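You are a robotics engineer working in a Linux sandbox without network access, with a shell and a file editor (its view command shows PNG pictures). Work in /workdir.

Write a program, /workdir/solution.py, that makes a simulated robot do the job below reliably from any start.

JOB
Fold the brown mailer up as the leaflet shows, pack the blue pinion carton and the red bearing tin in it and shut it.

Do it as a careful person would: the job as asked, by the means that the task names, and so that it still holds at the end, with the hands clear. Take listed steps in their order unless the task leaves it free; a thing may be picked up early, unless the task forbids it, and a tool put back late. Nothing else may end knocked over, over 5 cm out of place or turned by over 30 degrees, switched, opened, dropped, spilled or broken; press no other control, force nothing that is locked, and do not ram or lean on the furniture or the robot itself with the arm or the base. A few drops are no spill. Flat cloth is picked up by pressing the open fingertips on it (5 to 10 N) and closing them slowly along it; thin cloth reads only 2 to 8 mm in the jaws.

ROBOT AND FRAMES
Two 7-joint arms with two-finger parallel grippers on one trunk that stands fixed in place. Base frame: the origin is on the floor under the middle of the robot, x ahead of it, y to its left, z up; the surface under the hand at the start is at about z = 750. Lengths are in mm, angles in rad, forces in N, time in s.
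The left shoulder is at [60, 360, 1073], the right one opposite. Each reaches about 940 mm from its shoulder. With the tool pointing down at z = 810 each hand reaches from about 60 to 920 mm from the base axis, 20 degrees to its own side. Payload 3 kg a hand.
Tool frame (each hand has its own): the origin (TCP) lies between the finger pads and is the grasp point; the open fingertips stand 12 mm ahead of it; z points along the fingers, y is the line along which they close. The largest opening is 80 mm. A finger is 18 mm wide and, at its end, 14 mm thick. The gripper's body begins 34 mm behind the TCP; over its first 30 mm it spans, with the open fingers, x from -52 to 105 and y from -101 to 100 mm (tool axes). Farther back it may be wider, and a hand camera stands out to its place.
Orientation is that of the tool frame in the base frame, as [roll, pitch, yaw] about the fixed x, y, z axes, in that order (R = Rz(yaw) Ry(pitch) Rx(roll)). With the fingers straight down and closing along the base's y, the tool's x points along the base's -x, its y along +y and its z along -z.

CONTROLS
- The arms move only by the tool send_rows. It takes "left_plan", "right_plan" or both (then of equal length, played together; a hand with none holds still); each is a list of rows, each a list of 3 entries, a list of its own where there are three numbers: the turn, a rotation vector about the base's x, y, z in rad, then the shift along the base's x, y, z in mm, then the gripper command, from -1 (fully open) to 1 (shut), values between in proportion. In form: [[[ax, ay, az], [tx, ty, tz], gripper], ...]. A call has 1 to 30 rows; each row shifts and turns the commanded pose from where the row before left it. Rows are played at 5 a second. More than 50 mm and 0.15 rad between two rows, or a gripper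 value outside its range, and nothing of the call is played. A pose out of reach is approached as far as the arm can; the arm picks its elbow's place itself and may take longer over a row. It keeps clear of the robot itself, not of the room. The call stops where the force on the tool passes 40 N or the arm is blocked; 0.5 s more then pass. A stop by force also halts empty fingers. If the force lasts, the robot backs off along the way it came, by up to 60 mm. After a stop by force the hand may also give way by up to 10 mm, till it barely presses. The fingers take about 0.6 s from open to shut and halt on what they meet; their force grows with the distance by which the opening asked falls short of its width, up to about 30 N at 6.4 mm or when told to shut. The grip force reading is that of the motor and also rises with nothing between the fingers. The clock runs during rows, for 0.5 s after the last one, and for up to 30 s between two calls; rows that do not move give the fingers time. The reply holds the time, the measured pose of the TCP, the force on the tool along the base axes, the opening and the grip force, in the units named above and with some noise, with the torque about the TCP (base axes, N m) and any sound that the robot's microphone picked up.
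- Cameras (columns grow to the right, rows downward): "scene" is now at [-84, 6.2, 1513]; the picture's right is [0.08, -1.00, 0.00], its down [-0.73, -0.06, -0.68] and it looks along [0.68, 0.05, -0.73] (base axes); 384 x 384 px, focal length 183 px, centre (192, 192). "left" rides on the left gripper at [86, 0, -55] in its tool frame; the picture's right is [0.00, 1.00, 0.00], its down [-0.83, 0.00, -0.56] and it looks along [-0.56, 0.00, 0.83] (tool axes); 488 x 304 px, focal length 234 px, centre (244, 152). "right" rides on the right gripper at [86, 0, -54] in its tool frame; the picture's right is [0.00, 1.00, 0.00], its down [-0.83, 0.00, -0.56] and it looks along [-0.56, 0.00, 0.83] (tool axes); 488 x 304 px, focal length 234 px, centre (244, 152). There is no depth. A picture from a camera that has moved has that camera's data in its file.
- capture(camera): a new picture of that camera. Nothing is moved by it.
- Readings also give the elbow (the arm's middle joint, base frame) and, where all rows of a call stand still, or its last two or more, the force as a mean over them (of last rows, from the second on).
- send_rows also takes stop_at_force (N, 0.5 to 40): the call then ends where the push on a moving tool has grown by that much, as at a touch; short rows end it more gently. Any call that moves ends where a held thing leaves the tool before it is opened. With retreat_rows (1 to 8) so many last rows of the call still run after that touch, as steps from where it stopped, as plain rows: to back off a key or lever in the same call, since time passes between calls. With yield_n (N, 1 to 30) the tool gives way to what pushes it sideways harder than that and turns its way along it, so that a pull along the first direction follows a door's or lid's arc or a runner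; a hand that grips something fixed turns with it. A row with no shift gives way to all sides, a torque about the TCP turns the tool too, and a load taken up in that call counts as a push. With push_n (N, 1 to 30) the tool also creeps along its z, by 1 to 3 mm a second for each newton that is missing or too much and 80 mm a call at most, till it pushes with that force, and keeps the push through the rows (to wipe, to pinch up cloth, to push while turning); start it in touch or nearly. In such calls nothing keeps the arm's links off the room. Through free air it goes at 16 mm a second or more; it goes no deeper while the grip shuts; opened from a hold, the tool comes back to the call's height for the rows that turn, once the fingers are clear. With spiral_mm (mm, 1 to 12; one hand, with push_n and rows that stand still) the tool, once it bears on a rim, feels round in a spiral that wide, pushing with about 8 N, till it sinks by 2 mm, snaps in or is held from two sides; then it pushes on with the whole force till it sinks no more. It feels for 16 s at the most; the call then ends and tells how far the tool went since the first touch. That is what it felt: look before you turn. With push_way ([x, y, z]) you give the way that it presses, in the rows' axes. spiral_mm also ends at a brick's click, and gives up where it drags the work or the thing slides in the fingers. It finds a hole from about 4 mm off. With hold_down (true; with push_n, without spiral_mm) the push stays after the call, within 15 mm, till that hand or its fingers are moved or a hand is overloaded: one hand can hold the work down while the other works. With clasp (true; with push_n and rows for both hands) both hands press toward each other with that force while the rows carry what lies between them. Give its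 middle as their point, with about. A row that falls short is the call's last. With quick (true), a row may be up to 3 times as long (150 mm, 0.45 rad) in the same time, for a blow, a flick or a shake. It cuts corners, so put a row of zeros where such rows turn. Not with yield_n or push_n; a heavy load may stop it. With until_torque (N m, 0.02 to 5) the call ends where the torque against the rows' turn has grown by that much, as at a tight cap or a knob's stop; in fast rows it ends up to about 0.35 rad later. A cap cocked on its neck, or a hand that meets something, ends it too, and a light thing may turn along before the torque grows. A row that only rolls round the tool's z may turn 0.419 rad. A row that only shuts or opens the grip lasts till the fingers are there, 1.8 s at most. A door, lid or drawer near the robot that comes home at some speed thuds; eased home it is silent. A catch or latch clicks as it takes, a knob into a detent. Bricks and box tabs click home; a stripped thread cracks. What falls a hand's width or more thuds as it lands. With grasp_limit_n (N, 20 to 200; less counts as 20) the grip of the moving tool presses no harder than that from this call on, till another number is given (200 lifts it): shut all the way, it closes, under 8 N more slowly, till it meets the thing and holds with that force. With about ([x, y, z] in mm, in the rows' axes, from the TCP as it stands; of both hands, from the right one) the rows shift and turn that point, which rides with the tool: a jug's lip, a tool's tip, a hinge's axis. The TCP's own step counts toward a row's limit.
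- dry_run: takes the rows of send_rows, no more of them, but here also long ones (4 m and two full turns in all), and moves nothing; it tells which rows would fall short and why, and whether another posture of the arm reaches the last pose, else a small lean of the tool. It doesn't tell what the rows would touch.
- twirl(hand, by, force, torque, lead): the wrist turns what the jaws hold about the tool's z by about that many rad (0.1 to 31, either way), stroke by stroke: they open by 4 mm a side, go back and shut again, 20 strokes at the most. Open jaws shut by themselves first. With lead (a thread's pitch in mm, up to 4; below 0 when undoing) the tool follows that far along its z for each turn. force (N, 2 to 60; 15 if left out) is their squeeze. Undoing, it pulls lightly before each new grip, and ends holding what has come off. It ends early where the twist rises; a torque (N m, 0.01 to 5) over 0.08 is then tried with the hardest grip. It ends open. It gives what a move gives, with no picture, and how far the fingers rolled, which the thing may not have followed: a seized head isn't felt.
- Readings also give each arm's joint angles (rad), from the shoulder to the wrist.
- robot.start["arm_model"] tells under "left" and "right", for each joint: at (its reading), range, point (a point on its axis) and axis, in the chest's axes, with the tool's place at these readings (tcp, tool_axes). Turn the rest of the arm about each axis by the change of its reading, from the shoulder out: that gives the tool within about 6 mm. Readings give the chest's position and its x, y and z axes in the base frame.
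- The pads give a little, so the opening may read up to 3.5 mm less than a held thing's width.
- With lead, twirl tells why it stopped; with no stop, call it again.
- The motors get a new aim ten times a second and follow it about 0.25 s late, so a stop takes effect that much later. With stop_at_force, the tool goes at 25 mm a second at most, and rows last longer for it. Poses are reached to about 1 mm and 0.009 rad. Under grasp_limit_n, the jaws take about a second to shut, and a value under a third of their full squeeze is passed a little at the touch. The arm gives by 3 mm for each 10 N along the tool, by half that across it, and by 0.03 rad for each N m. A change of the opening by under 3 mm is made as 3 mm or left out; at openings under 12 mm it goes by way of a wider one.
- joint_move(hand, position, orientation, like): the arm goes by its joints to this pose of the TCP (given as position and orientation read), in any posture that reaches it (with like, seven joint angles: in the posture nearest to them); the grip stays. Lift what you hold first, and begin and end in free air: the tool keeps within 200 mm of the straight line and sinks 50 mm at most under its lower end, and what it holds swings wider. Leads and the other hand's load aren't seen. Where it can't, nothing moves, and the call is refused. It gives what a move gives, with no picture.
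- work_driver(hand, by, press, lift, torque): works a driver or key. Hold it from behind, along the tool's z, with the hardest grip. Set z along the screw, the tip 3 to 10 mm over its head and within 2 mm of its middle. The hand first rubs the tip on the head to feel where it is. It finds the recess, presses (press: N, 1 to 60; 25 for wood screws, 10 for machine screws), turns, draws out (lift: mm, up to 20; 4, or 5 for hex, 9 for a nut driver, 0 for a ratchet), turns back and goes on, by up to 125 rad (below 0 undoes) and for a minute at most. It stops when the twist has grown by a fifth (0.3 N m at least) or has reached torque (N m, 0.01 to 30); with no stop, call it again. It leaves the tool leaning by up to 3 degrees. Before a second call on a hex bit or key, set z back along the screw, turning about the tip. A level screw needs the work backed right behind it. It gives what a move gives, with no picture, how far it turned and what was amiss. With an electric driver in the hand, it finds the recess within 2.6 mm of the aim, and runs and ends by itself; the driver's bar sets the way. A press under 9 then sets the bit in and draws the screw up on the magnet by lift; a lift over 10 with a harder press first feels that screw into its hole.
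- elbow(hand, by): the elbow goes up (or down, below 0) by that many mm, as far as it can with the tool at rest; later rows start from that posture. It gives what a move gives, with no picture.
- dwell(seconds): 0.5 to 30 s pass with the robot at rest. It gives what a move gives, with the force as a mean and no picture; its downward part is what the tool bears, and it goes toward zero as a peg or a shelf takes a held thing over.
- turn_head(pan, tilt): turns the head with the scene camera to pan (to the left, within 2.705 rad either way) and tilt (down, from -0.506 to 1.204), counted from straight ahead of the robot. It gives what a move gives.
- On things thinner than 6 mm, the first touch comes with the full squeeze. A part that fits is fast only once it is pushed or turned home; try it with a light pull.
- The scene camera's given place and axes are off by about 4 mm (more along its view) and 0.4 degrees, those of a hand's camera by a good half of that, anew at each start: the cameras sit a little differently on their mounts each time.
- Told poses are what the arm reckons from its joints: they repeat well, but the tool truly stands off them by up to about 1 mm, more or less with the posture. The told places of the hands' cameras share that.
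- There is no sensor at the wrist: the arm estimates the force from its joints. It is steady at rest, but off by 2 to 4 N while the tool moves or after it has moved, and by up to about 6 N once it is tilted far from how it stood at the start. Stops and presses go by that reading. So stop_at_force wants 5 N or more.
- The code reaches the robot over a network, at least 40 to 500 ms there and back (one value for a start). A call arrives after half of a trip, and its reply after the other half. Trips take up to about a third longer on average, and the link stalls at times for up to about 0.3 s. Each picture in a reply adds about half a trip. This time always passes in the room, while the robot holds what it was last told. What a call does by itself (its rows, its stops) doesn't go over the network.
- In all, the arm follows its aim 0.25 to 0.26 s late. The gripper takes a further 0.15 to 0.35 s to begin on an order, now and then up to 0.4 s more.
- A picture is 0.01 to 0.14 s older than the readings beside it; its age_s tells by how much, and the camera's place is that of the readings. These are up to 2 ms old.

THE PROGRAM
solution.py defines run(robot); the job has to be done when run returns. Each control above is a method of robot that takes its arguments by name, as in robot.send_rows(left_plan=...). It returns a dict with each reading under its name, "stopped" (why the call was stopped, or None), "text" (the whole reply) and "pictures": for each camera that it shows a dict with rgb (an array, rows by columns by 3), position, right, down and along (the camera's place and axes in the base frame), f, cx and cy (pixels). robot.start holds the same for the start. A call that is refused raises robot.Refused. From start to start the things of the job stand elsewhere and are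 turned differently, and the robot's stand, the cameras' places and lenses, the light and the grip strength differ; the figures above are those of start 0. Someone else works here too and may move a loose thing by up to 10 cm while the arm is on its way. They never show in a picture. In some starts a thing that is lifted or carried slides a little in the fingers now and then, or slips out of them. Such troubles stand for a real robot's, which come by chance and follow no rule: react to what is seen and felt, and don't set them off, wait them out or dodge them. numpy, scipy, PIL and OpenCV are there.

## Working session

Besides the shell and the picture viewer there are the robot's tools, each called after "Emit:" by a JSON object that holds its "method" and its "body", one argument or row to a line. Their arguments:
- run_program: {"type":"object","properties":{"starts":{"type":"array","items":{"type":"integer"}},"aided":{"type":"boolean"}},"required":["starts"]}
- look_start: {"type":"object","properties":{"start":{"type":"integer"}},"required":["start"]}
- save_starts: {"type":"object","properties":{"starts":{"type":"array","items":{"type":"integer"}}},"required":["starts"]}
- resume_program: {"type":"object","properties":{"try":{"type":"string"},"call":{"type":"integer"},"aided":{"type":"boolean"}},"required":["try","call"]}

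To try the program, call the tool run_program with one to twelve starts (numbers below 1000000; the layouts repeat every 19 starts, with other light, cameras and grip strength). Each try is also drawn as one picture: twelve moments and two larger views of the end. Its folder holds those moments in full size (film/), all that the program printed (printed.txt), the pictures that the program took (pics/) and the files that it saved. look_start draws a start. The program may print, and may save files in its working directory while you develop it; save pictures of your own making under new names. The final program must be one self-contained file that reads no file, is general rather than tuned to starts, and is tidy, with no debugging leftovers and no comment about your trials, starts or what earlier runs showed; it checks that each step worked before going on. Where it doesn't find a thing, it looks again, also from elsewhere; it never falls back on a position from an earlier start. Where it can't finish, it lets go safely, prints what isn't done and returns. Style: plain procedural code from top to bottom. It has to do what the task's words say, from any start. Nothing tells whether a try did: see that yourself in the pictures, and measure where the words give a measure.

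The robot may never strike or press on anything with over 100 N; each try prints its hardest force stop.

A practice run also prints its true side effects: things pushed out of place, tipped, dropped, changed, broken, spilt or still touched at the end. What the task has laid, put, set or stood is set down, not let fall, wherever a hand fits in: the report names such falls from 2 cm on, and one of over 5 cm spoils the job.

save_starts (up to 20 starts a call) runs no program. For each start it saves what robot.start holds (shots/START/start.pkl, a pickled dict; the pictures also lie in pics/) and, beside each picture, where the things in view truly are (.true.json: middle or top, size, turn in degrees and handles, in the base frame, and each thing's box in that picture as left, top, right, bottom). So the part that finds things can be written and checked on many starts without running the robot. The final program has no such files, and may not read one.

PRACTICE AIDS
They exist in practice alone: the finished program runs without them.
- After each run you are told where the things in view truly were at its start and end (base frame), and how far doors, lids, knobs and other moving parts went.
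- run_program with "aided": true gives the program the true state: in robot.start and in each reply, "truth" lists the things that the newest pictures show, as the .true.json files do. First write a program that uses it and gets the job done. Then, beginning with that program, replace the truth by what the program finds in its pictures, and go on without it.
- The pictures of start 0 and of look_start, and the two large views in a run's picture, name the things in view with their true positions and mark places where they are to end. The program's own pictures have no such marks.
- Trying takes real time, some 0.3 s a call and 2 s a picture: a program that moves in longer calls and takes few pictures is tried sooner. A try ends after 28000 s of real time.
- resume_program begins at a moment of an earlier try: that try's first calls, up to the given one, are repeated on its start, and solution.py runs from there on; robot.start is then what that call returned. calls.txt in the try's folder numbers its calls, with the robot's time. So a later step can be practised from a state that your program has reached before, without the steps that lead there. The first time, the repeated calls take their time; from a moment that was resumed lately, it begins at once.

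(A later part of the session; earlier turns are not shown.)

```bash
cd /workdir; cat src/d_steps.py
```

```text
# ---------------------------------------------------------------- finding the things

def over_side(side, u=20, v=160, z=200):
    """A pose from which a hand's camera has the mailer in view from that hand's side."""
    return vec(u, side * v, z), leaning(side * V, 0, side * V), 80


def survey():
    """Find the flat blank, and learn from it how the cameras sit."""
    flat = {**dict.fromkeys(MAILER, 0), "x": 480, "y": 0, "yaw": 0}
    pics = [develop(camera, shot) for camera, shot in now.robot.start["pictures"].items()]
    now.mailer = search(MAILER, "brown", flat, pics, 240, 90)
    found = agreement(MAILER, "brown", now.mailer, pics)[0] > 0.6
    for _ in range(4):
        park(-1)
        if not found:
            park(1)
            now.mailer = search(MAILER, "brown", flat, pictures("scene", *HAND.values()), 240, 90)
        pics = []
        for side in HAND:
            for pose in ((vec(-60, 40 * side, 270), UPRIGHT, 80), over_side(side, 80, 140, 240),
                         over_side(side, 10, 120, 150)):
                travel(side, pose)
                wait(0.5)
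                pics += pictures(HAND[side])
            park(side)
        now.mailer = refine(MAILER, "brown", now.mailer, pics, {"x": 10, "y": 10, "yaw": 5}, calibrate=True)
        found = min(agreement(MAILER, "brown", now.mailer, [pic])[0] for pic in pics) > 0.8
        if found:
            refine(MAILER, "brown", now.mailer, pictures("scene"), {}, calibrate=True, reaches=(5, 4, 3, 2))
            return
    raise Stuck("the flat mailer was not found")


def locate(item, pics, around, distance, floor=0):
    """Where an item is, if the pictures show it within a distance of a place."""
    state = search(item.shape, item.colour, {"yaw": 0, **around, "z": floor + item.base}, pics, distance, item.swing)
    for pic in pics:
        contrast = stands_out(item.shape, item.colour, state, pic)
        if contrast > 0.62 or contrast > 0.35 and agreement(item.shape, item.colour, state, [pic])[0] > 0.6:
            return state
    return None


def half_table(side):
    return {"x": 600, "y": 210 * side}


def share_items():
    """Give each hand the item that lies on its half of the table."""
    pics = pictures("scene", *HAND.values())
    now.loads = max(({1: CARTON, -1: TIN}, {1: TIN, -1: CARTON}),
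                    key=lambda loads: sum(bool(locate(loads[side], pics, half_table(side), 250)) for side in HAND))
    now.items = {}


def find_item(side, pics, around, distance, floor=0):
    """Whether this hand's item is to be seen within a distance of a place; if so, note where it is."""
    state = locate(now.loads[side], pics, around, distance, floor)
    if state:
        now.items[side] = state
    return bool(state)


def item_spot(side):
    """Where an item is in the mailer's frame."""
    return to_mailer(frame(now.items[side])[1])[0] * (1, 1, 0)


def in_box(side):
    u, v, _ = item_spot(side)
    return abs(u) < 40 and abs(v) < 65


def find_packed(side):
    """Look straight down into the box: is the item in it?"""
    travel(side, over_side(side, 0, -16, 190))
    middle = {"x": now.mailer["x"], "y": now.mailer["y"]}
    return find_item(side, pictures(HAND[side]), middle, 56, floor=3) and in_box(side)


def seek_item(side):
    """Find an item on this hand's half of the table or in the box, from more and more places."""
    around = now.items.get(side, half_table(side))

    def seen_from(x, y):
        park(side, x, y)
        return find_item(side, pictures(HAND[side], HAND[-side], "scene"), around, 250)

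    park(-side)
    if not (seen_from(470, 290) or find_packed(side) or seen_from(around["x"], around["y"] * side)
            or seen_from(650, 250) or seen_from(420, 150)):
        raise Stuck(f"the {now.loads[side].name} is not to be seen")


# ---------------------------------------------------------------- holding the mailer

def below_tcp(R, gap):
    """How far the lowest corner of the fingertips is below the TCP."""
    return -(block((-8.8, 8.8), (-gap / 2 - 14, gap / 2 + 14), (12,)) @ R[2]).min()


def approach(side, pose, *ahead):
    """Travel to a pose by the mailer; again if the other hand's camera shows that it has been moved meanwhile."""
    for _ in range(4):
        travel(side, pose, *ahead)
        if look(-side) < 8:
            return
    raise Stuck("the mailer does not stay where it is")


def hold_floor(side, u, v, R, gap, slant):
    """Press the floor panel to the table with both fingertips. False if the mailer isn't there any more."""
    touch = vec(u, v, 3 + below_tcp(R, gap)), R, gap
    travel(side, shifted(touch, 110 * Z), touch)
    move(side, [shifted(touch, 25 * Z)])
    if look(-side) > 5:
        lift(side, 100)
        return False
    move(side, [shifted(touch, 3 * Z)], rest=2)
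    trim(side)
    move(side, [shifted(touch, -1.5 * Z)], step=0.7)
    move(side, [shifted(touch, slant * U - 8 * Z)], step=2)
    now.holding[side] = now.aim[side]
    return True


def front_upright():
    """The front wall's angle when it is held: square once a side wall ties it, else a little open."""
    return 89.5 if now.mailer["left outer wall"] > 80 else 87


def on_front(side):
    wall = front_upright()
    return vec(-51.5 - 52.5 * cos(wall), 55 * side, 54), turn(V, wall - 90) @ leaning(side * V, 35, side * V), 60


def take_front(side, *ahead):
    """Take the front wall between the fingers, from above and from this hand's side, and stand it up."""
    pose = on_front(side)
    away = 33 * cos(min(now.mailer["front"], 90))
    approach(side, shifted(pose, vec(-away, 15 * side, 90)), pose, *ahead)
    move(side, [shifted(pose, -away * U)], step=25)
    move(side, [opened(shifted(pose, -share * away * U), gap)
                for share, gap in zip((1, 0.75, 0.5, 0.25, 0), (45, 30, 20, 10, 0))], rest=4)
    expect({"front": front_upright()}, 2)


def hold_front(side):
    if side in now.holding:
        return
    take_front(side)
    move(side, [shifted(aimed(side), -4 * Z)], step=2)
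    now.holding[side] = now.aim[side]


def let_front(side):
    rise = 4 if now.holding.pop(side, None) else 0
    move(side, [shifted(aimed(side), rise * Z)])
    grip(side, 40)
    move(side, [shifted(aimed(side), vec(0, 30 * side, 90))])
    if now.mailer["left outer wall"] < 80:
        expect({"front": 75}, 4)


def release(side, height=100):
    """Lift a hand that presses."""
    now.holding.pop(side, None)
    move(side, [shifted(aimed(side), 12 * Z)], step=4)
    lift(side, height)


def slide(side, goal):
    """Pull the mailer by its front wall to a place on the table, square to the robot."""
    def course(hold):
        start, path = vec(now.mailer["x"], now.mailer["y"], now.mailer["yaw"]), []
        for x, y, yaw in between(start, vec(*goal, 0), 6):
            M, origin = frame({"x": x, "y": y, "yaw": yaw})
            path.append((*to_mailer(M @ hold[0] + origin, M @ hold[1]), 0))
        return path

    park(-side)
    look(-side)
    take_front(side, *course(on_front(side))[1::2])
    for _ in range(3):
        look(-side)
        if np.abs(vec(now.mailer["x"], now.mailer["y"], now.mailer["yaw"]) - (*goal, 0)).max() < 3:
            break
        move(side, course(aimed(side)), step=8, twist=2, rest=2)
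        now.mailer.update(x=goal[0], y=goal[1], yaw=0)
    let_front(side)


def room_by_items(place):
    """The least room between the items and the blank at a place, with what the fingers need at its side walls."""
    offsets = {side: frame(now.items[side])[1][:2] - place for side in HAND}
    return min(np.linalg.norm(np.maximum(np.abs(offsets[side] - (middle, 0)) - half, 0)) - now.loads[side].radius
               for side in HAND
               for middle, half in ((-30, (85, 215)), (-30, (35, 245)), (160, (110, 128))))


def work_place():
    """Where the blank is within easy reach of both hands and clear of the items."""
    ideal = vec(np.clip(now.mailer["x"], 468, 500), (now.items[1]["y"] + now.items[-1]["y"] - 67) / 2)
    places = block(ideal[0] + np.arange(-10, 21, 5), np.arange(-90, 51, 5), (0,))[:, :2]
    return min(places, key=lambda place: np.linalg.norm((place - ideal) * (1, 0.7)) - 3 * min(room_by_items(place), 10))


def bring_near():
    """Find both items, and pull the blank to where it can be worked between them."""
    share_items()
    for side in HAND:
        seek_item(side)
    slide(-1, work_place())


def item_in_the_way(side):
    """Whether this side's item has come to lie where the fingers have to reach the edge of the side wall."""
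    x, y, _ = to_base(vec(-28, 240 * side, 0))[0]
    return (find_item(side, pictures(HAND[side]), {"x": x, "y": y}, 64)
            and room_by_items(vec(now.mailer["x"], now.mailer["y"])) < room_by_items(work_place()) - 10)


# ---------------------------------------------------------------- folding the walls

def nail(hinge, out, s, z, lean=0):
    """Fingers nearly shut, with their tips' inner corner at s out from a hinge and at height z."""
    return put((-8.8, 0, 12), hinge + s * out + z * Z, leaning(out, lean, out), 12)


def on_face(radius, angle):
    """Distance from its hinge and height of a point on the underside of a raised panel."""
    return radius * cos(angle) + 1.5 * sin(angle), 1.5 + radius * sin(angle) - 1.5 * cos(angle)


def settle(side, pose):
    """Bring the free hand to a pose more exactly than the arm does by itself."""
    move(side, [pose], step=2)
    for _ in range(3):
        miss = to_mailer(measured(side)[0])[0] - pose[0]
        if abs(miss[2]) < 0.35 and np.linalg.norm(miss) < 1.2:
            break
        trim(side)
        move(side, [pose], step=3, rest=1)
    trim(side)


def pry(side, panel, length, finger, lean=0, top=55):
    """Raise a flat panel by pressing a fingertip against its cut edge and swinging that up.

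    finger(s, z, lean) is the pose with the fingertip at s out from the hinge and at height z.
    """
    pose = finger(0, 0, 0)
    out = finger(1, 0, 0)[0] - pose[0]
    level = below_tcp(*pose[1:]) - pose[0][2]
    move(side, [finger(length + 5, level + 30, 0), finger(length + 5, level + 14, 0)])
    lower = 0
    for _ in range(6):
        move(side, [finger(length + 5, level + 4, 0)], step=5, rest=1)
        if now.mailer[panel] > 16:
            return
        trim(side)
        idle = force(side) @ out
        move(side, [finger(length + 5, level - 2.5, 0)], step=1.2, retries=0)
        felt = to_mailer(measured(side)[0])[0][2] - finger(length + 5, level, 0)[0][2]
        table = level + np.clip(felt, -1.5, 1.2) - lower
        settle(side, finger(length + 5, table + 1.1, 0))
        bite = length - 2.5
        move(side, [finger(length + 0.5, table + 1.1, 0), finger(bite, table + 0.5, 0)], step=2.5, retries=1)
        for _ in range(2):
            push = force(side) @ out - idle
            if push < 4.5:
                bite -= min(3, (6 - push) / 2)
                move(side, [finger(bite, table + 0.5, 0)], step=2.5, retries=0)
        if force(side) @ out - idle < 3:
            lower += 0.5
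        move(side, [finger(bite, table - 2.5, 0)], step=1, retries=0)
        move(side, [finger((bite - a / 16) * cos(a), table + (bite - a / 16) * sin(a), lean * a / top)
                    for a in (0, 2, 6, 11, 17, 24, 31, 39, 47, top)], step=10, retries=1)
        move(side, [finger(length * 0.71, length * 0.71 + 2, lean), finger(length * 0.87 + 4, length / 2 + 4, lean / 2),
                    finger(length + 6, length / 2, 0)], step=12, rest=1)
        raised = glance(side, panel)
        move(side, [finger(length + 5, level + 9, 0)], step=15)
        if raised > 16:
            return
    raise Stuck(f"the {panel} would not come up off the table")


def fold_front():
    """Raise the front wall and bend it over so that it stays up. The hand that is nearer does it."""
    side = -1 if now.mailer["yaw"] > 0 else 1
    hinge = vec(-51.5, 30 * side, 0)
    push = [nail(hinge, -U, *on_face(48, a), 20) for a in np.linspace(35, 133, 8)]
    above = opened(nail(hinge, -U, 70, 110), 80)
    for _ in range(4):
        travel(side, shifted(above, 50 * side * V))
        look(side)
        if hold_floor(-side, 33, -15 * side, leaning(U, 20, U), 80, -2):
            break
    else:
        raise Stuck("the mailer does not stay where it is")
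    travel(side, above, nail(hinge, -U, 65, 0), *push[::3], push[-1], push[3], above)
    look(side)
    pry(side, "front", 60.5, lambda s, z, lean: nail(hinge, -U, s, z, lean), lean=15)
    move(side, [nail(hinge, -U, 56, 8, 5), nail(hinge, -U, 50, 16, 12)] + push, step=12)
    wait(4)
    move(side, push[:2:-1] + [nail(hinge, -U, 35, 55, 20), nail(hinge, -U, 45, 130, 5)], step=20)
    park(side)
    release(-side)
    park(-side)
    expect({"front": 74})
    look(1, -1, unsure={"front": (0, 110)})
    if now.mailer["front"] < 55:
        raise Stuck("the front wall does not stay up")


def on_flat_tuck(back, lid, tuck, gap=0):
    """The tuck between the fingers from its free edge; the angles are the panels' directions."""
    point = vec(51.5, 40, 1.5) + 61 * way(back) + 99.6 * way(lid) + 27 * way(tuck)
    return point, axes(-way(tuck), V), gap


def on_wing(back, lid, gap=0):
    """The flat left wing between the fingers; the angles are the panels' directions."""
    point = vec(51.5, 103, 1.5) + 61 * way(back) + 58 * way(lid)
    return point, axes(-cos(35) * way(lid) - sin(35) * V, V), gap


def lift_lid():
    """Fold the tuck up, and lift lid and back wall off the table by it."""
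    R = leaning(U, 3, V)

    def pad(s, z, _lean=0, v=-10):
        return put((0, 40, 12), vec(212.1 + s, v, z), R, 80)

    keys = [(0, 0, 82), (3, 15, 85), (40, 56, 85), (70, 85, 75)]
    travel(1, pad(50, 110), pad(60, 0), *[on_flat_tuck(*q) for q in keys], backed(on_wing(40, 48), 110))
    look(1)
    pry(1, "tuck", 55.4, pad)
    move(1, [pad(s, z, v=20) for s, z in [(60, 8), (52, 8), (46, 16)]
             + [on_face(44, a) for a in np.linspace(38, 102, 6)]], step=12)
    wait(1.5)
    move(1, [pad(36, 34, v=20), on_flat_tuck(0, 0, 82, 80)], step=12)
    grip(1, 64, 48, 36, 24, 16, 12, 8, 4, 0)
    move(1, [on_flat_tuck(*q) for a, b in zip(keys, keys[1:]) for q in between(a, b, 5)], step=20)
    wait(3)
    move(1, [on_flat_tuck(*q) for q in between(keys[-1], (42, 48, 72), 6)], step=20)
    grip(1, 40)
    move(1, [opened(backed(aimed(1), 50), 80), backed(on_wing(40, 48, 80), 110)])
    expect({"back": 36, "lid": 1, "tuck": 21})
    travel(1, over_side(1, 130, 180, 210))
    look(1, unsure={"back": (0, 70)})
    if now.mailer["back"] < 22:
        raise Stuck("the lid did not come up with its tuck")


def fold_back():
    """Bend the back wall over by a wing of the lid, so that it stays up."""
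    for _ in range(4):
        travel(1, (vec(200, 40, 190), leaning(U, 2.4, V), 80))
        look(1)
        if hold_floor(-1, -30, -35, leaning(-U, 7, -U), 64, 1):
            break
    else:
        raise Stuck("the mailer does not stay where it is")
    if now.mailer["back"] < 22:
< truncated lines 369-555 >
...t=6):
        return put((0, 0, -34), across(side, 78.2, z + 46), leaning(out, -tilt, -U), gap)

    stands = now.mailer[hand + " outer wall"] > 80
    start = rolling(52, 95)
    travel(side, shifted(start, across(side, 40, 90)), start, *[rolling(90, a) for a in range(138, 263, 31)],
           seating(100, 0))
    move(side, [shifted(start, across(side, 40, 3))], step=25)
    move(side, [rolling(*q) for q in ((52, 95), (60, 105), (70, 115), (80, 126), (90, 138))], step=8, rest=1)
    move(side, [rolling(90, a) for a in (150, 162, 174, 186, 198)], step=5, twist=5.7, rest=1)
    move(side, [rolling(90, a) for a in (210, 222, 236, 250)], step=3, rest=1)
    if before_seating:
        before_seating()
    move(side, [rolling(90, 262)], step=3, rest=1)
    heard = move(side, [seating(21, 15)], step=2, twist=1.7, rest=3) + grip(side, 12) + grip(side, 9)
    for z in (13, 10, 8, 6, 4, 2, 12, 2):
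        if "click" not in heard:
            heard += move(side, [seating(z, 9)], step=1.5, rest=1, retries=0)
    move(side, [seating(19, 9)], step=2, rest=1)
    grip(side, 20)
    heard += move(side, [seating(8.5, 20)], step=1.5, rest=3, retries=0)
    move(side, [seating(19, 20)], step=2, rest=1)
    grip(side, 36)
    move(side, [seating(100, 36, 0)])
    expect({f"{hand} {part}": 90 for part in ("front ear", "back ear", "outer wall", "wall top", "inner wall")}, 0.5)
    if "click" not in heard and not stands:
        raise Stuck(f"the {hand} inner wall's tab did not click into its slot")


def fold_left_side():
    raise_side(1)
    let_front(-1)
    travel(-1, over_side(-1))
    look(-1, 1)
    hold_ears(-1)
    roll_side(1)
    release(-1)
    expect({"front": 88.5, "back": 88.5}, 1.5)
    travel(-1, over_side(-1))
    look(-1)


def fold_right_side():
    raise_side(-1)
    roll_side(-1, lambda: let_front(1))
    expect({"front": 89, "back": 89}, 0.5)
    for side in HAND:
        travel(side, over_side(side))
    look(1, -1)


# ---------------------------------------------------------------- packing

def picking(side):
    """The pose that takes an item by its upper half; the carton across its width."""
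    if now.loads[side] is CARTON:
        R = turn(Z, (now.items[side]["yaw"] - now.mailer["yaw"] + 90) % 180 - 90) @ leaning(-side * V, 5, -U)
    else:
        R = leaning(side * V, 0, side * V)
    return item_spot(side) + 20.5 * Z, R, now.loads[side].width + 16


def make_room(side):
    """Slide the box away from an item until the hand that takes it is clear of walls and wings."""
    p, R, _ = picking(side)

    def room(shift):
        return room_for_hand([to_base(p + across(side, shift, rise), R) for rise in range(0, 150, 25)], 70)

    shift = next((shift for shift in range(0, 200, 10) if room(shift) > 8), 200)
    if shift:
        slide(side, vec(now.mailer["x"], now.mailer["y"] - side * (shift + 10)))


def pick_up(side):
    """Come down on an item, looking again on the way, and take it. False if it isn't in the fingers."""
    travel(side, shifted(picking(side), 130 * Z), picking(side), (vec(0, 200 * side, 100), UPRIGHT, 0), dropping(side))
    for height, leeway in ((28, 12), (0, 5)):
        spot = item_spot(side)
        seen = find_item(side, pictures(HAND[side]), now.items[side], 24)
        if not seen or np.linalg.norm(item_spot(side) - spot) > leeway:
            return False
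        move(side, [shifted(picking(side), height * Z)], step=10 + height / 2, rest=2, retries=0)
    grip(side, 0)
    return abs(opening(side) - now.loads[side].width + 1) < 4


def dropping(side):
    """As low in this side's half of the box as the hand can go."""
    return vec(4, 28 * side, 40.5), leaning(-side * V, 5, -U), 0


def slipped(side):
    """How far towards the lid the item sits off the middle of the fingers that hold it over the box."""
    shape, colour = now.loads[side].shape, now.loads[side].colour
    pic, = pictures(HAND[side])
    p, R = measured(side)
    fits = []
    for shift in range(-16, 17, 8):
        x, y, z = p + R @ vec(shift, 0, 20.5 - now.loads[side].base)
        guess = {"x": x, "y": y, "z": z - TABLE, "yaw": now.mailer["yaw"]}
        fits.append(refine(shape, colour, guess, [pic], {"x": 5, "y": 2, "z": 4}))
    best = max(fits, key=lambda fit: stands_out(shape, colour, fit, pic))
    return -(frame(best)[1] - p) @ R[:, 0] if stands_out(shape, colour, best, pic) > 0.5 else 0


def set_down(side):
    """Carry the held item into the box and let go of it there. False if it is lost on the way."""
    width = now.loads[side].width
    start, drop = aimed(side), dropping(side)
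    for poses in ([shifted(start, 30 * Z)], [shifted(start, 85 * Z)],
                  [(vec(0, start[0][1], 105), UPRIGHT, 0), shifted(drop, 62 * Z)]):
        move(side, poses, step=20, rest=1, retries=0)
        if opening(side) < width - 8:
            return False
    drop = shifted(drop, -slipped(side) * U)
    move(side, [shifted(drop, 62 * Z), drop], step=15, rest=2, retries=0)
    move(side, [opened(shifted(aimed(side), -1.5 * side * V), width + 4)], rest=3)
    move(side, [shifted(aimed(side), across(side, -2.5, 30)), (vec(3, 28 * side, 130), UPRIGHT, width + 4)], step=20)
    return True


def pack(item):
    """Pick an item off the table and set it down in its hand's half of the box."""
    side = 1 if now.loads[1] is item else -1
    for _ in range(6):
        seek_item(side)
        look(1, -1)
        if in_box(side):
            return
        make_room(side)
        if pick_up(side) and set_down(side) and find_packed(side):
            return
        grip(side, 80)
        lift(side, max(0, 150 - aimed(side)[0][2]))
    raise Stuck(f"the {item.name} could not be put into the box")


# ---------------------------------------------------------------- closing
# From here on, lid is the lid's direction (90 upright, 180 shut) and tuck its fold against the lid.

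LID_HINGE = vec(52.3, 0, 62.5)


def lid_angles():
    return now.mailer["back"] + now.mailer["lid"], now.mailer["tuck"]


def on_tuck(side, lid, tuck, gap=0):
    """The tuck between the fingers from its side."""
    point = LID_HINGE + 55 * side * V + 99.6 * way(lid) + 34 * way(lid + tuck)
    return point, axes(-cos(60) * way(lid + tuck) - sin(60) * side * V, way(lid + tuck)), gap


def take_tuck(side, *keys):
    """Take the tuck where the first pair of angles (lid, tuck) has it, and swing it through the others."""
    travel(side, backed(on_tuck(side, *keys[0], 50), 80), *[on_tuck(side, *key) for key in keys],
           backed(on_tuck(side, *keys[-1]), 90))
    move(side, [on_tuck(side, *keys[0], 50)], step=20)
    grip(side, 35, 20, 10, 0)
    for a, b in zip(keys, keys[1:]):
        move(side, [on_tuck(side, *q) for q in between(a, b, 6)], step=10, rest=1)


def hold_lid(side):
    """Press down along the upright lid, which holds both it and the box."""
    move(side, [shifted(aimed(side), -5.5 * Z)], step=1.5, rest=2)
    now.holding[side] = now.aim[side]


def let_tuck(side):
    if now.holding.pop(side, None):
        move(side, [shifted(aimed(side), 5 * Z)], step=2)
    grip(side, 50)
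    move(side, [backed(aimed(side), 90)])


def fold_wing(side):
    """Push a wing of the upright lid round, well past square."""
    out, name = side * V, HAND[side] + " wing"
    R = axes(-cos(22) * out - sin(22) * Z, Z)

    def push(angle, off=0):
        radius, thickness = (44, 14) if angle <= 90 else (30, 0)
        inward = radius * sin(angle) - (1.5 + off) * cos(angle)
        gap = 55 if angle < 115 else 2 * (inward - 5.8)
        point = LID_HINGE + 62 * Z + (72 + radius * cos(angle) + (1.5 + off) * sin(angle)) * out
        return put((8.8, 0, 12), point + (gap / 2 + thickness - inward) * U, R, gap)

    travel(side, shifted(push(0, 12), across(side, 70, 40)), push(90), push(157),
           shifted(push(90), across(side, 70, 60)))
    expect({"lid": now.mailer["lid"], "tuck": now.mailer["tuck"]})
    look(side)
    move(side, [shifted(push(0, 12), 40 * out), push(0, 12)], step=25, rest=1)
    move(side, [push(a) for a in range(0, 91, 15)], step=10)
    move(side, [push(105), push(120)], step=6, rest=2)
    for angle in (135, 147, 157):
        move(side, [push(angle)], step=3, rest=2)
    wait(2)
    move(side, [push(a) for a in (147, 135, 120, 105)] + [push(90, 15)], step=6)
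    move(side, [shifted(push(90, 15), across(side, 70, 60))], step=15, rest=1)
    expect({name: 91, "lid": now.mailer["lid"], "tuck": now.mailer["tuck"]})
    look(side, unsure={name: (0, 120)})
    if now.mailer[name] < 75:
        raise Stuck(f"the {name} does not stay folded")


def see_open_lid():
    expect({"lid": -9, "tuck": 48})
    for side in HAND:
        travel(side, over_side(side, 20, 190, 260))
    look(1, -1, unsure={"lid": (-50, 50)})


def fold_lid_flaps():
    """Crease the tuck, stand the lid up by it and fold both wings; the hands take turns at the tuck."""
    park(-1)
    travel(1, over_side(1))
    look(1)
    hold_front(-1)
    look(1)
    lid, tuck = lid_angles()
    take_tuck(1, (lid, tuck), (lid, 100), (60, 55), (94, 42))
    hold_lid(1)
    let_front(-1)
    move(-1, [shifted(aimed(-1), across(-1, 90, 40))])
    expect({"front": 89, "back": 90.5}, 0.5)
    expect({"lid": 1, "tuck": 44})
    fold_wing(-1)
    take_tuck(-1, lid_angles())
    hold_lid(-1)
    let_tuck(1)
    fold_wing(1)
    let_tuck(-1)
    see_open_lid()


def hold_box():
    """Press the box to the table by the outer edge of its left wall, where the lid and its wing pass clear."""
    corner = put((-2, 0, 12), vec(0, 84.7, 62.5), leaning(V, 38, V), 0)
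    travel(1, shifted(corner, vec(0, 40, 60)), corner)
    move(1, [shifted(corner, vec(0, 15, 20)), shifted(corner, 4 * Z)], rest=3)
    idle = force(1)[2]
    move(1, [shifted(corner, -5 * Z)], step=2, rest=1)
    missing = np.clip(21 + idle - force(1)[2], 0, 15)
    move(1, [shifted(aimed(1), -0.3 * missing * Z)], step=1.5, rest=1)
    now.holding[1] = now.aim[1]


def reopen_lid():
    """Bend a half shut lid back by its tuck: the tuck can only be steered in against the spring of an upright lid."""
    lid, tuck = lid_angles()
    hold_box()
    take_tuck(-1, (lid, tuck), (90, tuck), (43, tuck), (80, tuck))
    let_tuck(-1)
    release(1)
    see_open_lid()


def shut_lid():
    """Bring the lid down with the fingers astride the fold of its tuck, steer the tuck in, and press the lid home."""
    R, jaw, span = leaning(-U, 15, -V), way(15), 48.4

    def at_tuck(lid, tuck, off=0):
        radius, thickness = (42, 14) if lid + tuck <= 195 else (28, 0)
        point = LID_HINGE - 15 * V + 99.6 * way(lid) + radius * way(lid + tuck) + (1.5 + off) * way(lid + tuck - 90)
        return put((0, 0, 12), point + (span / 2 + thickness) * jaw, R, span)

    def at_lid(lid, gap=80):
        point = LID_HINGE - 15 * V + 52.7 * way(lid) + 1.5 * way(lid - 90)
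        return put((0, 0, 12), point - gap / 2 * jaw, R, gap)

    lid, tuck = lid_angles()
    tucked = lid > 150 and tuck > 76
    if lid > 96 and not tucked:
        reopen_lid()
    hold_box()
    if not tucked:
        start = lid_angles()
        travel(-1, shifted(at_tuck(*start, off=10), 50 * Z), at_tuck(138, 112), at_lid(184))
        move(-1, [at_tuck(*start, off=10)], step=20)
        keys = [start, (112, 82), (138, 112), (152, 112), (159, 109)]
        for a, b, count, step in zip(keys, keys[1:], (5, 6, 3, 2), (8, 8, 5, 5)):
            move(-1, [at_tuck(*q) for q in between(a, b, count)], step=step, rest=1, retries=2)
        move(-1, [at_lid(159, gap) for gap in np.linspace(span, 80, 12)], rest=3)
    else:
        travel(-1, shifted(at_lid(159), 60 * Z), at_lid(184))
    move(-1, [at_lid(lid) for lid in (166, 173, 178, 181, 184)], step=2, rest=2)
    lift(-1, 80)
    release(1)
    expect({"lid": 91, "tuck": 88}, 4)
    for side in HAND:
        travel(side, over_side(side))
    look(1, -1, unsure={"lid": (0, 92), "tuck": (40, 100)})
    lid, tuck = lid_angles()
    if lid < 170 or tuck < 76:
        raise Stuck("the lid does not stay shut with its tuck inside")


# ---------------------------------------------------------------- the job

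def let_go():
    """Open both hands where they are and take them up."""
    now.holding.clear()
    for side in HAND:
        move(side, [opened(aimed(side), min(80, opening(side) + 30))], rest=4, retries=1)
    for side in HAND:
        move(side, [backed(aimed(side), 40)], step=10, retries=0)
        move(side, [shifted(aimed(side), max(0, 220 - aimed(side)[0][2]) * Z)], retries=0)


def wake(robot):
    now.robot = robot
    now.reading = dict(robot.start)
    now.mount = {camera: np.zeros(7) for camera in ("scene", *HAND.values())}
    now.aim = {side: (*measured(side), min(80, opening(side))) for side in HAND}
    now.trim = {side: np.zeros(3) for side in HAND}


def take_stock(unsure, attempt):
    """After a mishap: let go, draw both hands back, each time to another place, and see how things stand."""
    let_go()
    for side in HAND:
        park(side, now.mailer["x"] + (0, 70, -40)[attempt - 1], 290 - 25 * attempt)
    look(1, -1, unsure=unsure)


def side_folds(hand):
    return {hand + " outer wall": (0, 90), hand + " wall top": (0, 90), hand + " inner wall": (0, 130),
            "front": (60, 90), "back": (50, 90)}


def ear_folds(hand):
    return {"front": (60, 90), hand + " front ear": (0, 110), hand + " back ear": (0, 110)}


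LID_FOLDS = {"lid": (-60, 92), "tuck": (0, 100), "left wing": (0, 100), "right wing": (0, 100)}

# Each step with the folds that it may leave anywhere within a range if it goes wrong.
STEPS = [("finding the mailer", survey, {}),
         ("raising the front wall", fold_front, {"front": (0, 110)}),
         ("bringing the blank within reach", bring_near, {"front": (50, 110)}),
         ("raising the back wall", fold_back, {"back": (0, 100), "lid": (-60, 20), "tuck": (0, 80)}),
         ("turning the right ears in", fold_right_ears, ear_folds("right")),
         ("turning the left ears in", lambda: fold_ears(1), ear_folds("left")),
         ("rolling the left side wall", fold_left_side, side_folds("left")),
         ("rolling the right side wall", fold_right_side, side_folds("right")),
         ("packing the pinion carton", lambda: pack(CARTON), {}),
         ("packing the bearing tin", lambda: pack(TIN), {}),
         ("folding the lid's flaps", fold_lid_flaps, LID_FOLDS),
         ("shutting the lid", shut_lid, LID_FOLDS)]


def run(robot):
    wake(robot)
    for index, (_, step, unsure) in enumerate(STEPS):
        for attempt in range(4):
            try:
                if attempt:
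                    take_stock(unsure, attempt)
                step()
                break
            except (Stuck, robot.Refused) as reason:
                print(f"Trouble: {reason}.")
        else:
            print("Not done: " + ", ".join(name for name, _, _ in STEPS[index:]) + ".")
            let_go()
            return
    print("The mailer is folded, packed and shut.")
```

```bash
cd /workdir; cat src/b_move.py
```

```text
# ---------------------------------------------------------------- moving
# A pose is (TCP, tool axes, opening of the fingers).

def call(name, **arguments):
    reply = getattr(now.robot, name)(**arguments)
    now.reading.update(reply)
    return reply


def measured(side):
    """TCP and tool axes as the robot reads them, in the base frame."""
    angles = now.reading[HAND[side] + "_orientation"]
    return vec(*now.reading[HAND[side] + "_position"]), Rotation.from_euler("xyz", angles).as_matrix()


def aimed(side):
    """The pose that a hand was last told to take, in the mailer's frame."""
    p, R, gap = now.aim[side]
    return (*to_mailer(p + now.trim[side], R), gap)


def force(side):
    return frame(now.mailer)[0].T @ now.reading[HAND[side] + "_force"]


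def opening(side):
    return now.reading[HAND[side] + "_finger_gap"]


def put(part, point, R, gap):
    """The pose that has a part of the hand (in tool axes) at a point."""
    return point - R @ vec(*part), R, gap


def shifted(pose, shift):
    return pose[0] + shift, pose[1], pose[2]


def opened(pose, gap):
    return pose[0], pose[1], gap


def backed(pose, distance):
    return shifted(pose, -distance * pose[1][:, 2])


def rows_between(start, end, step, twist):
    spin = Rotation.from_matrix(end[1] @ start[1].T).as_rotvec(degrees=True)
    count = int(max(np.linalg.norm(end[0] - start[0]) / step, np.linalg.norm(spin) / twist)) + 1
    return [(start[0] + share * (end[0] - start[0]), turn(spin, share) @ start[1], end[2])
            for share in between(0, 1, count)]


def take_up(side):
    """After a stop both hands aim at where they are; let the other one press again if it was holding."""
    now.aim = {each: (*measured(each), now.aim[each][2]) for each in HAND}
    for _ in range(4 if -side in now.holding else 0):
        if not send(-side, rows_between(now.aim[-side], now.holding[-side], 2, 8)[:30])["stopped"]:
            break
        now.aim = {each: (*measured(each), now.aim[each][2]) for each in HAND}


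def send(side, rows):
    plan = [[Rotation.from_matrix(R @ R0.T).as_rotvec().tolist(), (p - p0).tolist(), float(max(-1, 1 - gap / 40))]
            for (p0, R0, _), (p, R, gap) in zip([now.aim[side]] + rows, rows)]
    reply = call("send_rows", **{HAND[side] + "_plan": plan})
    now.aim[side] = rows[-1]
    return reply


def spare_elbow(rows):
    """Keep the left elbow off the wall beside the table: draw it in, and give the rows that it can safely follow."""
    if now.reading["left_elbow"][1] > ELBOW_OUT - 15:
        call("elbow", hand="left", by=25)
    start = joints = joints_now(1)
    for count, (p, R, _) in enumerate(rows):
        joints = solve_arm(1, joints, p, R)
        if joints is None or arm(1, joints)[2][3, 1] > ELBOW_OUT or np.abs(joints - start)[:3].max() > 0.6:
            return rows[:max(1, count)]
    return rows


def play(side, path, retries):
    """Send a path in the base frame, and go on with it after a stop, so many times. Gives the replies' text."""
    text, stops = "", 0
    while path:
        rows = spare_elbow(path[:30]) if side > 0 else path[:30]
        reply = send(side, rows)
        text += reply["text"]
        if reply["stopped"]:
            take_up(side)
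            stops += 1
            if stops > retries:
                break
            row = re.search(r"row (\d+)", reply["stopped"])
            path = path[max(0, int(row[1]) - 2) if row else 0:]
            path = rows_between(now.aim[side], path[0], 8, 8) + path[1:]
            continue
        if "out of reach" in reply["text"]:
            now.aim[side] = (*measured(side), now.aim[side][2])
            if np.linalg.norm(measured(side)[0] - rows[-1][0]) > 15:
                break
        path = path[len(rows):]
    if path and retries > 1 and np.linalg.norm(measured(side)[0] - path[-1][0]) > 15:
        raise Stuck(f"the {HAND[side]} hand cannot get to where it has to work")
    return text


def move(side, poses, step=40, twist=8, rest=0, retries=3):
    """Go through poses in straight lines, at most step mm and twist degrees a row, then rest some rows."""
    path = [now.aim[side]]
    for p, R, gap in poses:
        p, R = to_base(p, R)
        path += rows_between(path[-1], (p - now.trim[side], R, gap), step, twist)
    return play(side, path[1:] + path[-1:] * rest, retries)


def grip(side, *gaps):
    """Open or shut the fingers by stages where the hand is."""
    return move(side, [opened(aimed(side), gap) for gap in gaps], rest=4)


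def lift(side, height):
    move(side, [shifted(aimed(side), height * Z)])


def trim(side):
    """Note how far the free hand rests from its aim; later moves make up for that."""
    now.trim[side] = measured(side)[0] - now.aim[side][0]


def arm(side, joints):
    """The arm at these joint angles: TCP, tool axes, and a point and the direction of each joint's axis."""
    model = now.robot.start["arm_model"][HAND[side]]
    R, t, points, directions = np.eye(3), vec(*now.robot.start["chest position"]), [], []
    for point, axis, angle in zip(np.array(model["point"]), unit(np.array(model["axis"])), joints - model["at"]):
        points.append(R @ point + t)
        directions.append(R @ axis)
        spin = turn(axis, np.degrees(angle))
        R, t = R @ spin, t + R @ (point - spin @ point)
    return R @ model["tcp"] + t, R @ np.array(model["tool_axes"]).T, np.array(points), np.array(directions)


def joints_now(side):
    return vec(*now.reading[HAND[side] + "_joint angles"])


def joint_range(side):
    return np.array(now.robot.start["arm_model"][HAND[side]]["range"]).T


def solve_arm(side, joints, p, R):
    """Joint angles near these that reach a pose, or None."""
    for _ in range(20):
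        tcp, tool, points, directions = arm(side, joints)
        miss = np.r_[(p - tcp) / 300, cv2.Rodrigues(R @ tool.T)[0][:, 0]]
        if np.abs(miss).max() < 3e-3:
            return joints
        J = np.vstack([np.cross(directions, tcp - points).T / 300, directions.T])
        step = J.T @ np.linalg.solve(J @ J.T + 1e-4 * np.eye(6), miss)
        joints = np.clip(joints + step / max(1, np.abs(step).max() / 0.4), *joint_range(side))
    return None


def arm_balls(side, joints):
    """Balls (x, y, z, radius) that enclose the forearm, the wrist and the back of the hand."""
    tcp, tool, points, directions = arm(side, joints)
    wrist, back = points[4], directions[4] * np.sign((points[3] - points[4]) @ directions[4])
    return np.array([(*(wrist + 43 * directions[5] + k * back), 85) for k in (0, 60, 120)]
                    + [(*(wrist + 260 * back), 60), (*points[3], 65), (*wrist, 80)]
                    + [(*(tcp - k * tool[:, 2]), 45) for k in (135, 175, 215)])


def strain(side, joints, other):
    """How bad a posture is: near its limits, near the other arm or over its side, or with the elbow far out."""
    low, high = joint_range(side)
    own = arm_balls(side, joints)
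    room = (np.linalg.norm(own[:, None, :3] - other[:, :3], axis=2) - own[:, 3:] - other[:, 3]).min()
    elbow, wrist, width = side * own[4, 1], side * own[5, 1], (side * own[:, 1] + own[:, 3]).max()
    return (60 * (np.maximum(0, 0.35 - np.minimum(joints - low, high - joints)) ** 2).sum()
            + max(0, 90 - room) ** 2 / 300 + max(0, width - (ELBOW_OUT + 35 if side > 0 else 585)) ** 2 / 80
            - wrist / 40 - elbow / 300)


def postures(side, path):
    """Joint angles for the start of a path in the base frame, the best first, given how the arm will follow it."""
    other, before = arm_balls(-side, joints_now(-side)), joints_now(side)
    line = between(measured(side)[0], path[0][0], 4)
    seeds = [vec(0.7 - twist, 0.6, twist, 2.4, *wrist, roll) for twist in (-0.5, 0, 0.5, 1, 1.5)
             for wrist in ((0, 0.7), (1.6, 0.4), (-1.6, 0.4), (-0.5, -0.3)) for roll in (-2.6, -0.8, 1)]
    choices = {}
    for seed in [before] + seeds:
        first = joints = solve_arm(side, seed, *path[0][:2])
        if first is None or any(np.abs(first - known).max() < 0.25 for known in choices):
            continue
        detour = np.linalg.norm([arm(side, passed)[0] for passed in between(before, first, 4)] - line, axis=1).max()
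        worst = max(strain(side, first, other), strain(side, (first + before) / 2, other))
        effort = 0.5 * np.abs(first - before).max() + (detour / 60) ** 4
        for p, R, _ in path[1:]:
            last, joints = joints, solve_arm(side, joints, p, R)
            if joints is None:
                worst += 100
                break
            worst, effort = max(worst, strain(side, joints, other)), effort + 0.5 * ((joints - last) ** 2).sum()
        choices[tuple(first.tolist())] = worst + effort
    return np.array(sorted(choices, key=choices.get))


def room_for_hand(poses, gap):
    """The least room between the mailer and a hand in these poses of the base frame."""
    card = []
    for part, (R, t) in zip(MAILER.values(), placed(MAILER, now.mailer)):
        rim = part.rims[::2, 0]
        card.append(np.vstack([rim, (rim + rim.mean(axis=0)) / 2]) @ R.T + t)
    low, high = (np.array([end(corners, axis=0) for corners in hand_blocks(gap)])[:, None] for end in (np.min, np.max))
    points = np.vstack([(np.vstack(card) - p) @ R for p, R in poses])
    return np.linalg.norm(points - np.clip(points, low, high), axis=2).min()


def swing(side, goal, p, R):
    """Take the arm by its joints to a posture, passing over the mailer if need be. False if there is no such way."""
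    here, turned = measured(side)
    for level in TABLE + vec(0, 150, 190, 230, 270, 310, 350):
        rises = max(0, level - here[2]), max(0, level - p[2])
        first = solve_arm(side, joints_now(side), here + rises[0] * Z, turned)
        like = solve_arm(side, goal, p + rises[1] * Z, R)
        if first is not None and like is not None:
            if room_for_hand([arm(side, joints)[:2] for joints in between(first, like, 12)[:-1]], opening(side)) > 22:
                break
    else:
        return False
    if rises[0]:
        lift(side, rises[0])
    gate = p + rises[1] * Z
    try:
        reply = call("joint_move", hand=HAND[side], position=gate.tolist(), like=like.tolist(),
                     orientation=Rotation.from_matrix(R).as_euler("xyz").tolist())
    except now.robot.Refused:
        return False
    now.trim[side] = np.zeros(3)
    now.aim[side] = gate, R, now.aim[side][2]
    if reply["stopped"]:
        take_up(side)
    return not reply["stopped"]


def travel(side, pose, *ahead):
    """Go through free air to a pose, in a posture that suits the poses ahead."""
    p, R = to_base(*pose[:2])
    path = [(p, R, 0)]
    for later in ahead:
        path += rows_between(path[-1], (*to_base(*later[:2]), 0), 60, 15)
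    for _ in range(2):
        if any(swing(side, goal, p, R) for goal in postures(side, path)[:4]):
            break
        move(side, [shifted(aimed(side), vec(30, 30 * side, 60))])
    else:
        raise Stuck(f"the {HAND[side]} arm finds no way to where it has to work")
    if now.aim[side][2] != pose[2] or now.aim[side][0][2] > p[2]:
        move(side, [opened(aimed(side), pose[2]), pose])


def park(side, ahead=470, aside=290):
    """Take a hand up and to its own side of the robot, its camera on the work."""
    travel(side, (*to_mailer(vec(ahead, aside * side, TABLE + 270), leaning(side * V, 0, side * V)), 80))


def wait(seconds):
    call("dwell", seconds=seconds)
```

```bash
cd /workdir; cat runs/056_start1008/printed.txt; wc -l runs/056_start1008/calls.txt; grep -n -i -E "stop|left the|thud" runs/056_start1008/calls.txt | cut -c1-260 | head -40; head -5 runs/056_start1008/calls.txt | cut -c1-400; ls runs/056_start1008/pics | tail -60
```

```text
The mailer is folded, packed and shut.
474 runs/056_start1008/calls.txt
1 6.7 s joint_move
2 9.0 s joint_move
3 10.0 s dwell
4 10.1 s capture
5 14.2 s joint_move
387_scene.json
387_scene.png
388_left.json
388_left.png
389_right.json
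389_right.png
392_left.json
392_left.png
394_left.json
394_left.png
400_left.json
400_left.png
406_left.json
406_left.png
410_right.json
410_right.png
411_left.json
411_left.png
412_scene.json
412_scene.png
413_left.json
413_left.png
414_right.json
414_right.png
417_right.json
417_right.png
419_right.json
419_right.png
429_right.json
429_right.png
430_left.json
430_left.png
431_scene.json
431_scene.png
432_left.json
432_left.png
433_right.json
433_right.png
436_left.json
436_left.png
439_left.json
439_left.png
443_left.json
443_left.png
459_right.json
459_right.png
469_right.json
469_right.png
481_left.json
481_left.png
491_left.json
491_left.png
500_left.json
500_left.png
501_right.json
501_right.png
523_left.json
523_left.png
524_right.json
524_right.png
```

```bash
cd /workdir; sed -n 330,400p runs/056_start1008/calls.txt; ls runs/056_start1008/pics | grep png | tr '\n' ' '; echo; cat runs/056_start1008/pics/394_left.json
```

```text
330 589.5 s send_rows
331 590.6 s send_rows
332 593.2 s joint_move
333 594.8 s send_rows
334 598.0 s joint_move
335 599.4 s send_rows
336 599.5 s capture
337 599.6 s capture
338 602.4 s joint_move
339 604.2 s joint_move
340 604.2 s capture
341 604.3 s capture
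342 604.5 s capture
343 606.8 s capture
344 607.0 s capture
345 611.2 s joint_move
346 612.4 s send_rows
347 612.4 s capture
348 614.5 s send_rows
349 614.6 s capture
350 616.2 s send_rows
351 618.2 s send_rows
352 619.4 s send_rows
353 620.8 s send_rows
354 626.0 s send_rows
355 626.0 s capture
356 628.3 s send_rows
357 629.6 s send_rows
358 631.2 s send_rows
359 634.0 s joint_move
360 635.2 s send_rows
361 635.3 s capture
362 637.7 s joint_move
363 639.1 s joint_move
364 639.2 s capture
365 639.3 s capture
366 639.4 s capture
367 639.6 s capture
368 639.8 s capture
369 643.5 s joint_move
370 644.8 s send_rows
371 644.9 s capture
372 647.0 s send_rows
373 647.0 s capture
374 648.7 s send_rows
375 650.6 s send_rows
376 651.8 s send_rows
377 653.2 s send_rows
378 658.3 s send_rows
379 660.9 s send_rows
380 661.8 s send_rows
381 663.7 s joint_move
382 668.0 s joint_move
383 668.1 s capture
384 668.2 s capture
385 668.4 s capture
386 668.6 s capture
387 668.7 s capture
388 670.4 s joint_move
389 672.6 s joint_move
390 672.7 s capture
391 675.4 s joint_move
392 676.8 s send_rows
393 676.9 s capture
394 678.4 s send_rows
395 681.2 s send_rows
396 682.4 s send_rows
397 682.4 s capture
398 687.7 s joint_move
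399 689.0 s send_rows
400 690.6 s send_rows
000_left.png 000_right.png 000_scene.png 005_left.png 009_left.png 012_left.png 017_right.png 021_right.png 024_right.png 027_scene.png 029_left.png 033_left.png 039_left.png 053_left.png 068_left.png 069_right.png 070_scene.png 071_left.png 072_right.png 076_left.png 077_right.png 078_scene.png 081_right.png 082_left.png 083_scene.png 085_left.png 089_left.png 092_left.png 095_left.png 101_left.png 106_left.png 111_left.png 123_left.png 137_left.png 158_left.png 177_left.png 181_right.png 186_right.png 202_right.png 211_left.png 215_left.png 231_left.png 233_left.png 234_left.png 245_left.png 252_left.png 265_left.png 271_right.png 272_left.png 313_right.png 316_right.png 321_right.png 322_right.png 333_right.png 339_right.png 352_right.png 381_left.png 382_right.png 385_left.png 386_right.png 387_scene.png 388_left.png 389_right.png 392_left.png 394_left.png 400_left.png 406_left.png 410_right.png 411_left.png 412_scene.png 413_left.png 414_right.png 417_right.png 419_right.png 429_right.png 430_left.png 431_scene.png 432_left.png 433_right.png 436_left.png 439_left.png 443_left.png 459_right.png 469_right.png 481_left.png 491_left.png 500_left.png 501_right.png 523_left.png 524_right.png 
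{"position": [609.9, 241.1, 852.8], "right": [-0.2245, 0.9707, 0.0862], "down": [0.8183, 0.1396, 0.5576], "along": [0.5292, 0.1957, -0.8257], "f": 234.3, "cx": 244.0, "cy": 152.0, "age_s": 0.08}
```

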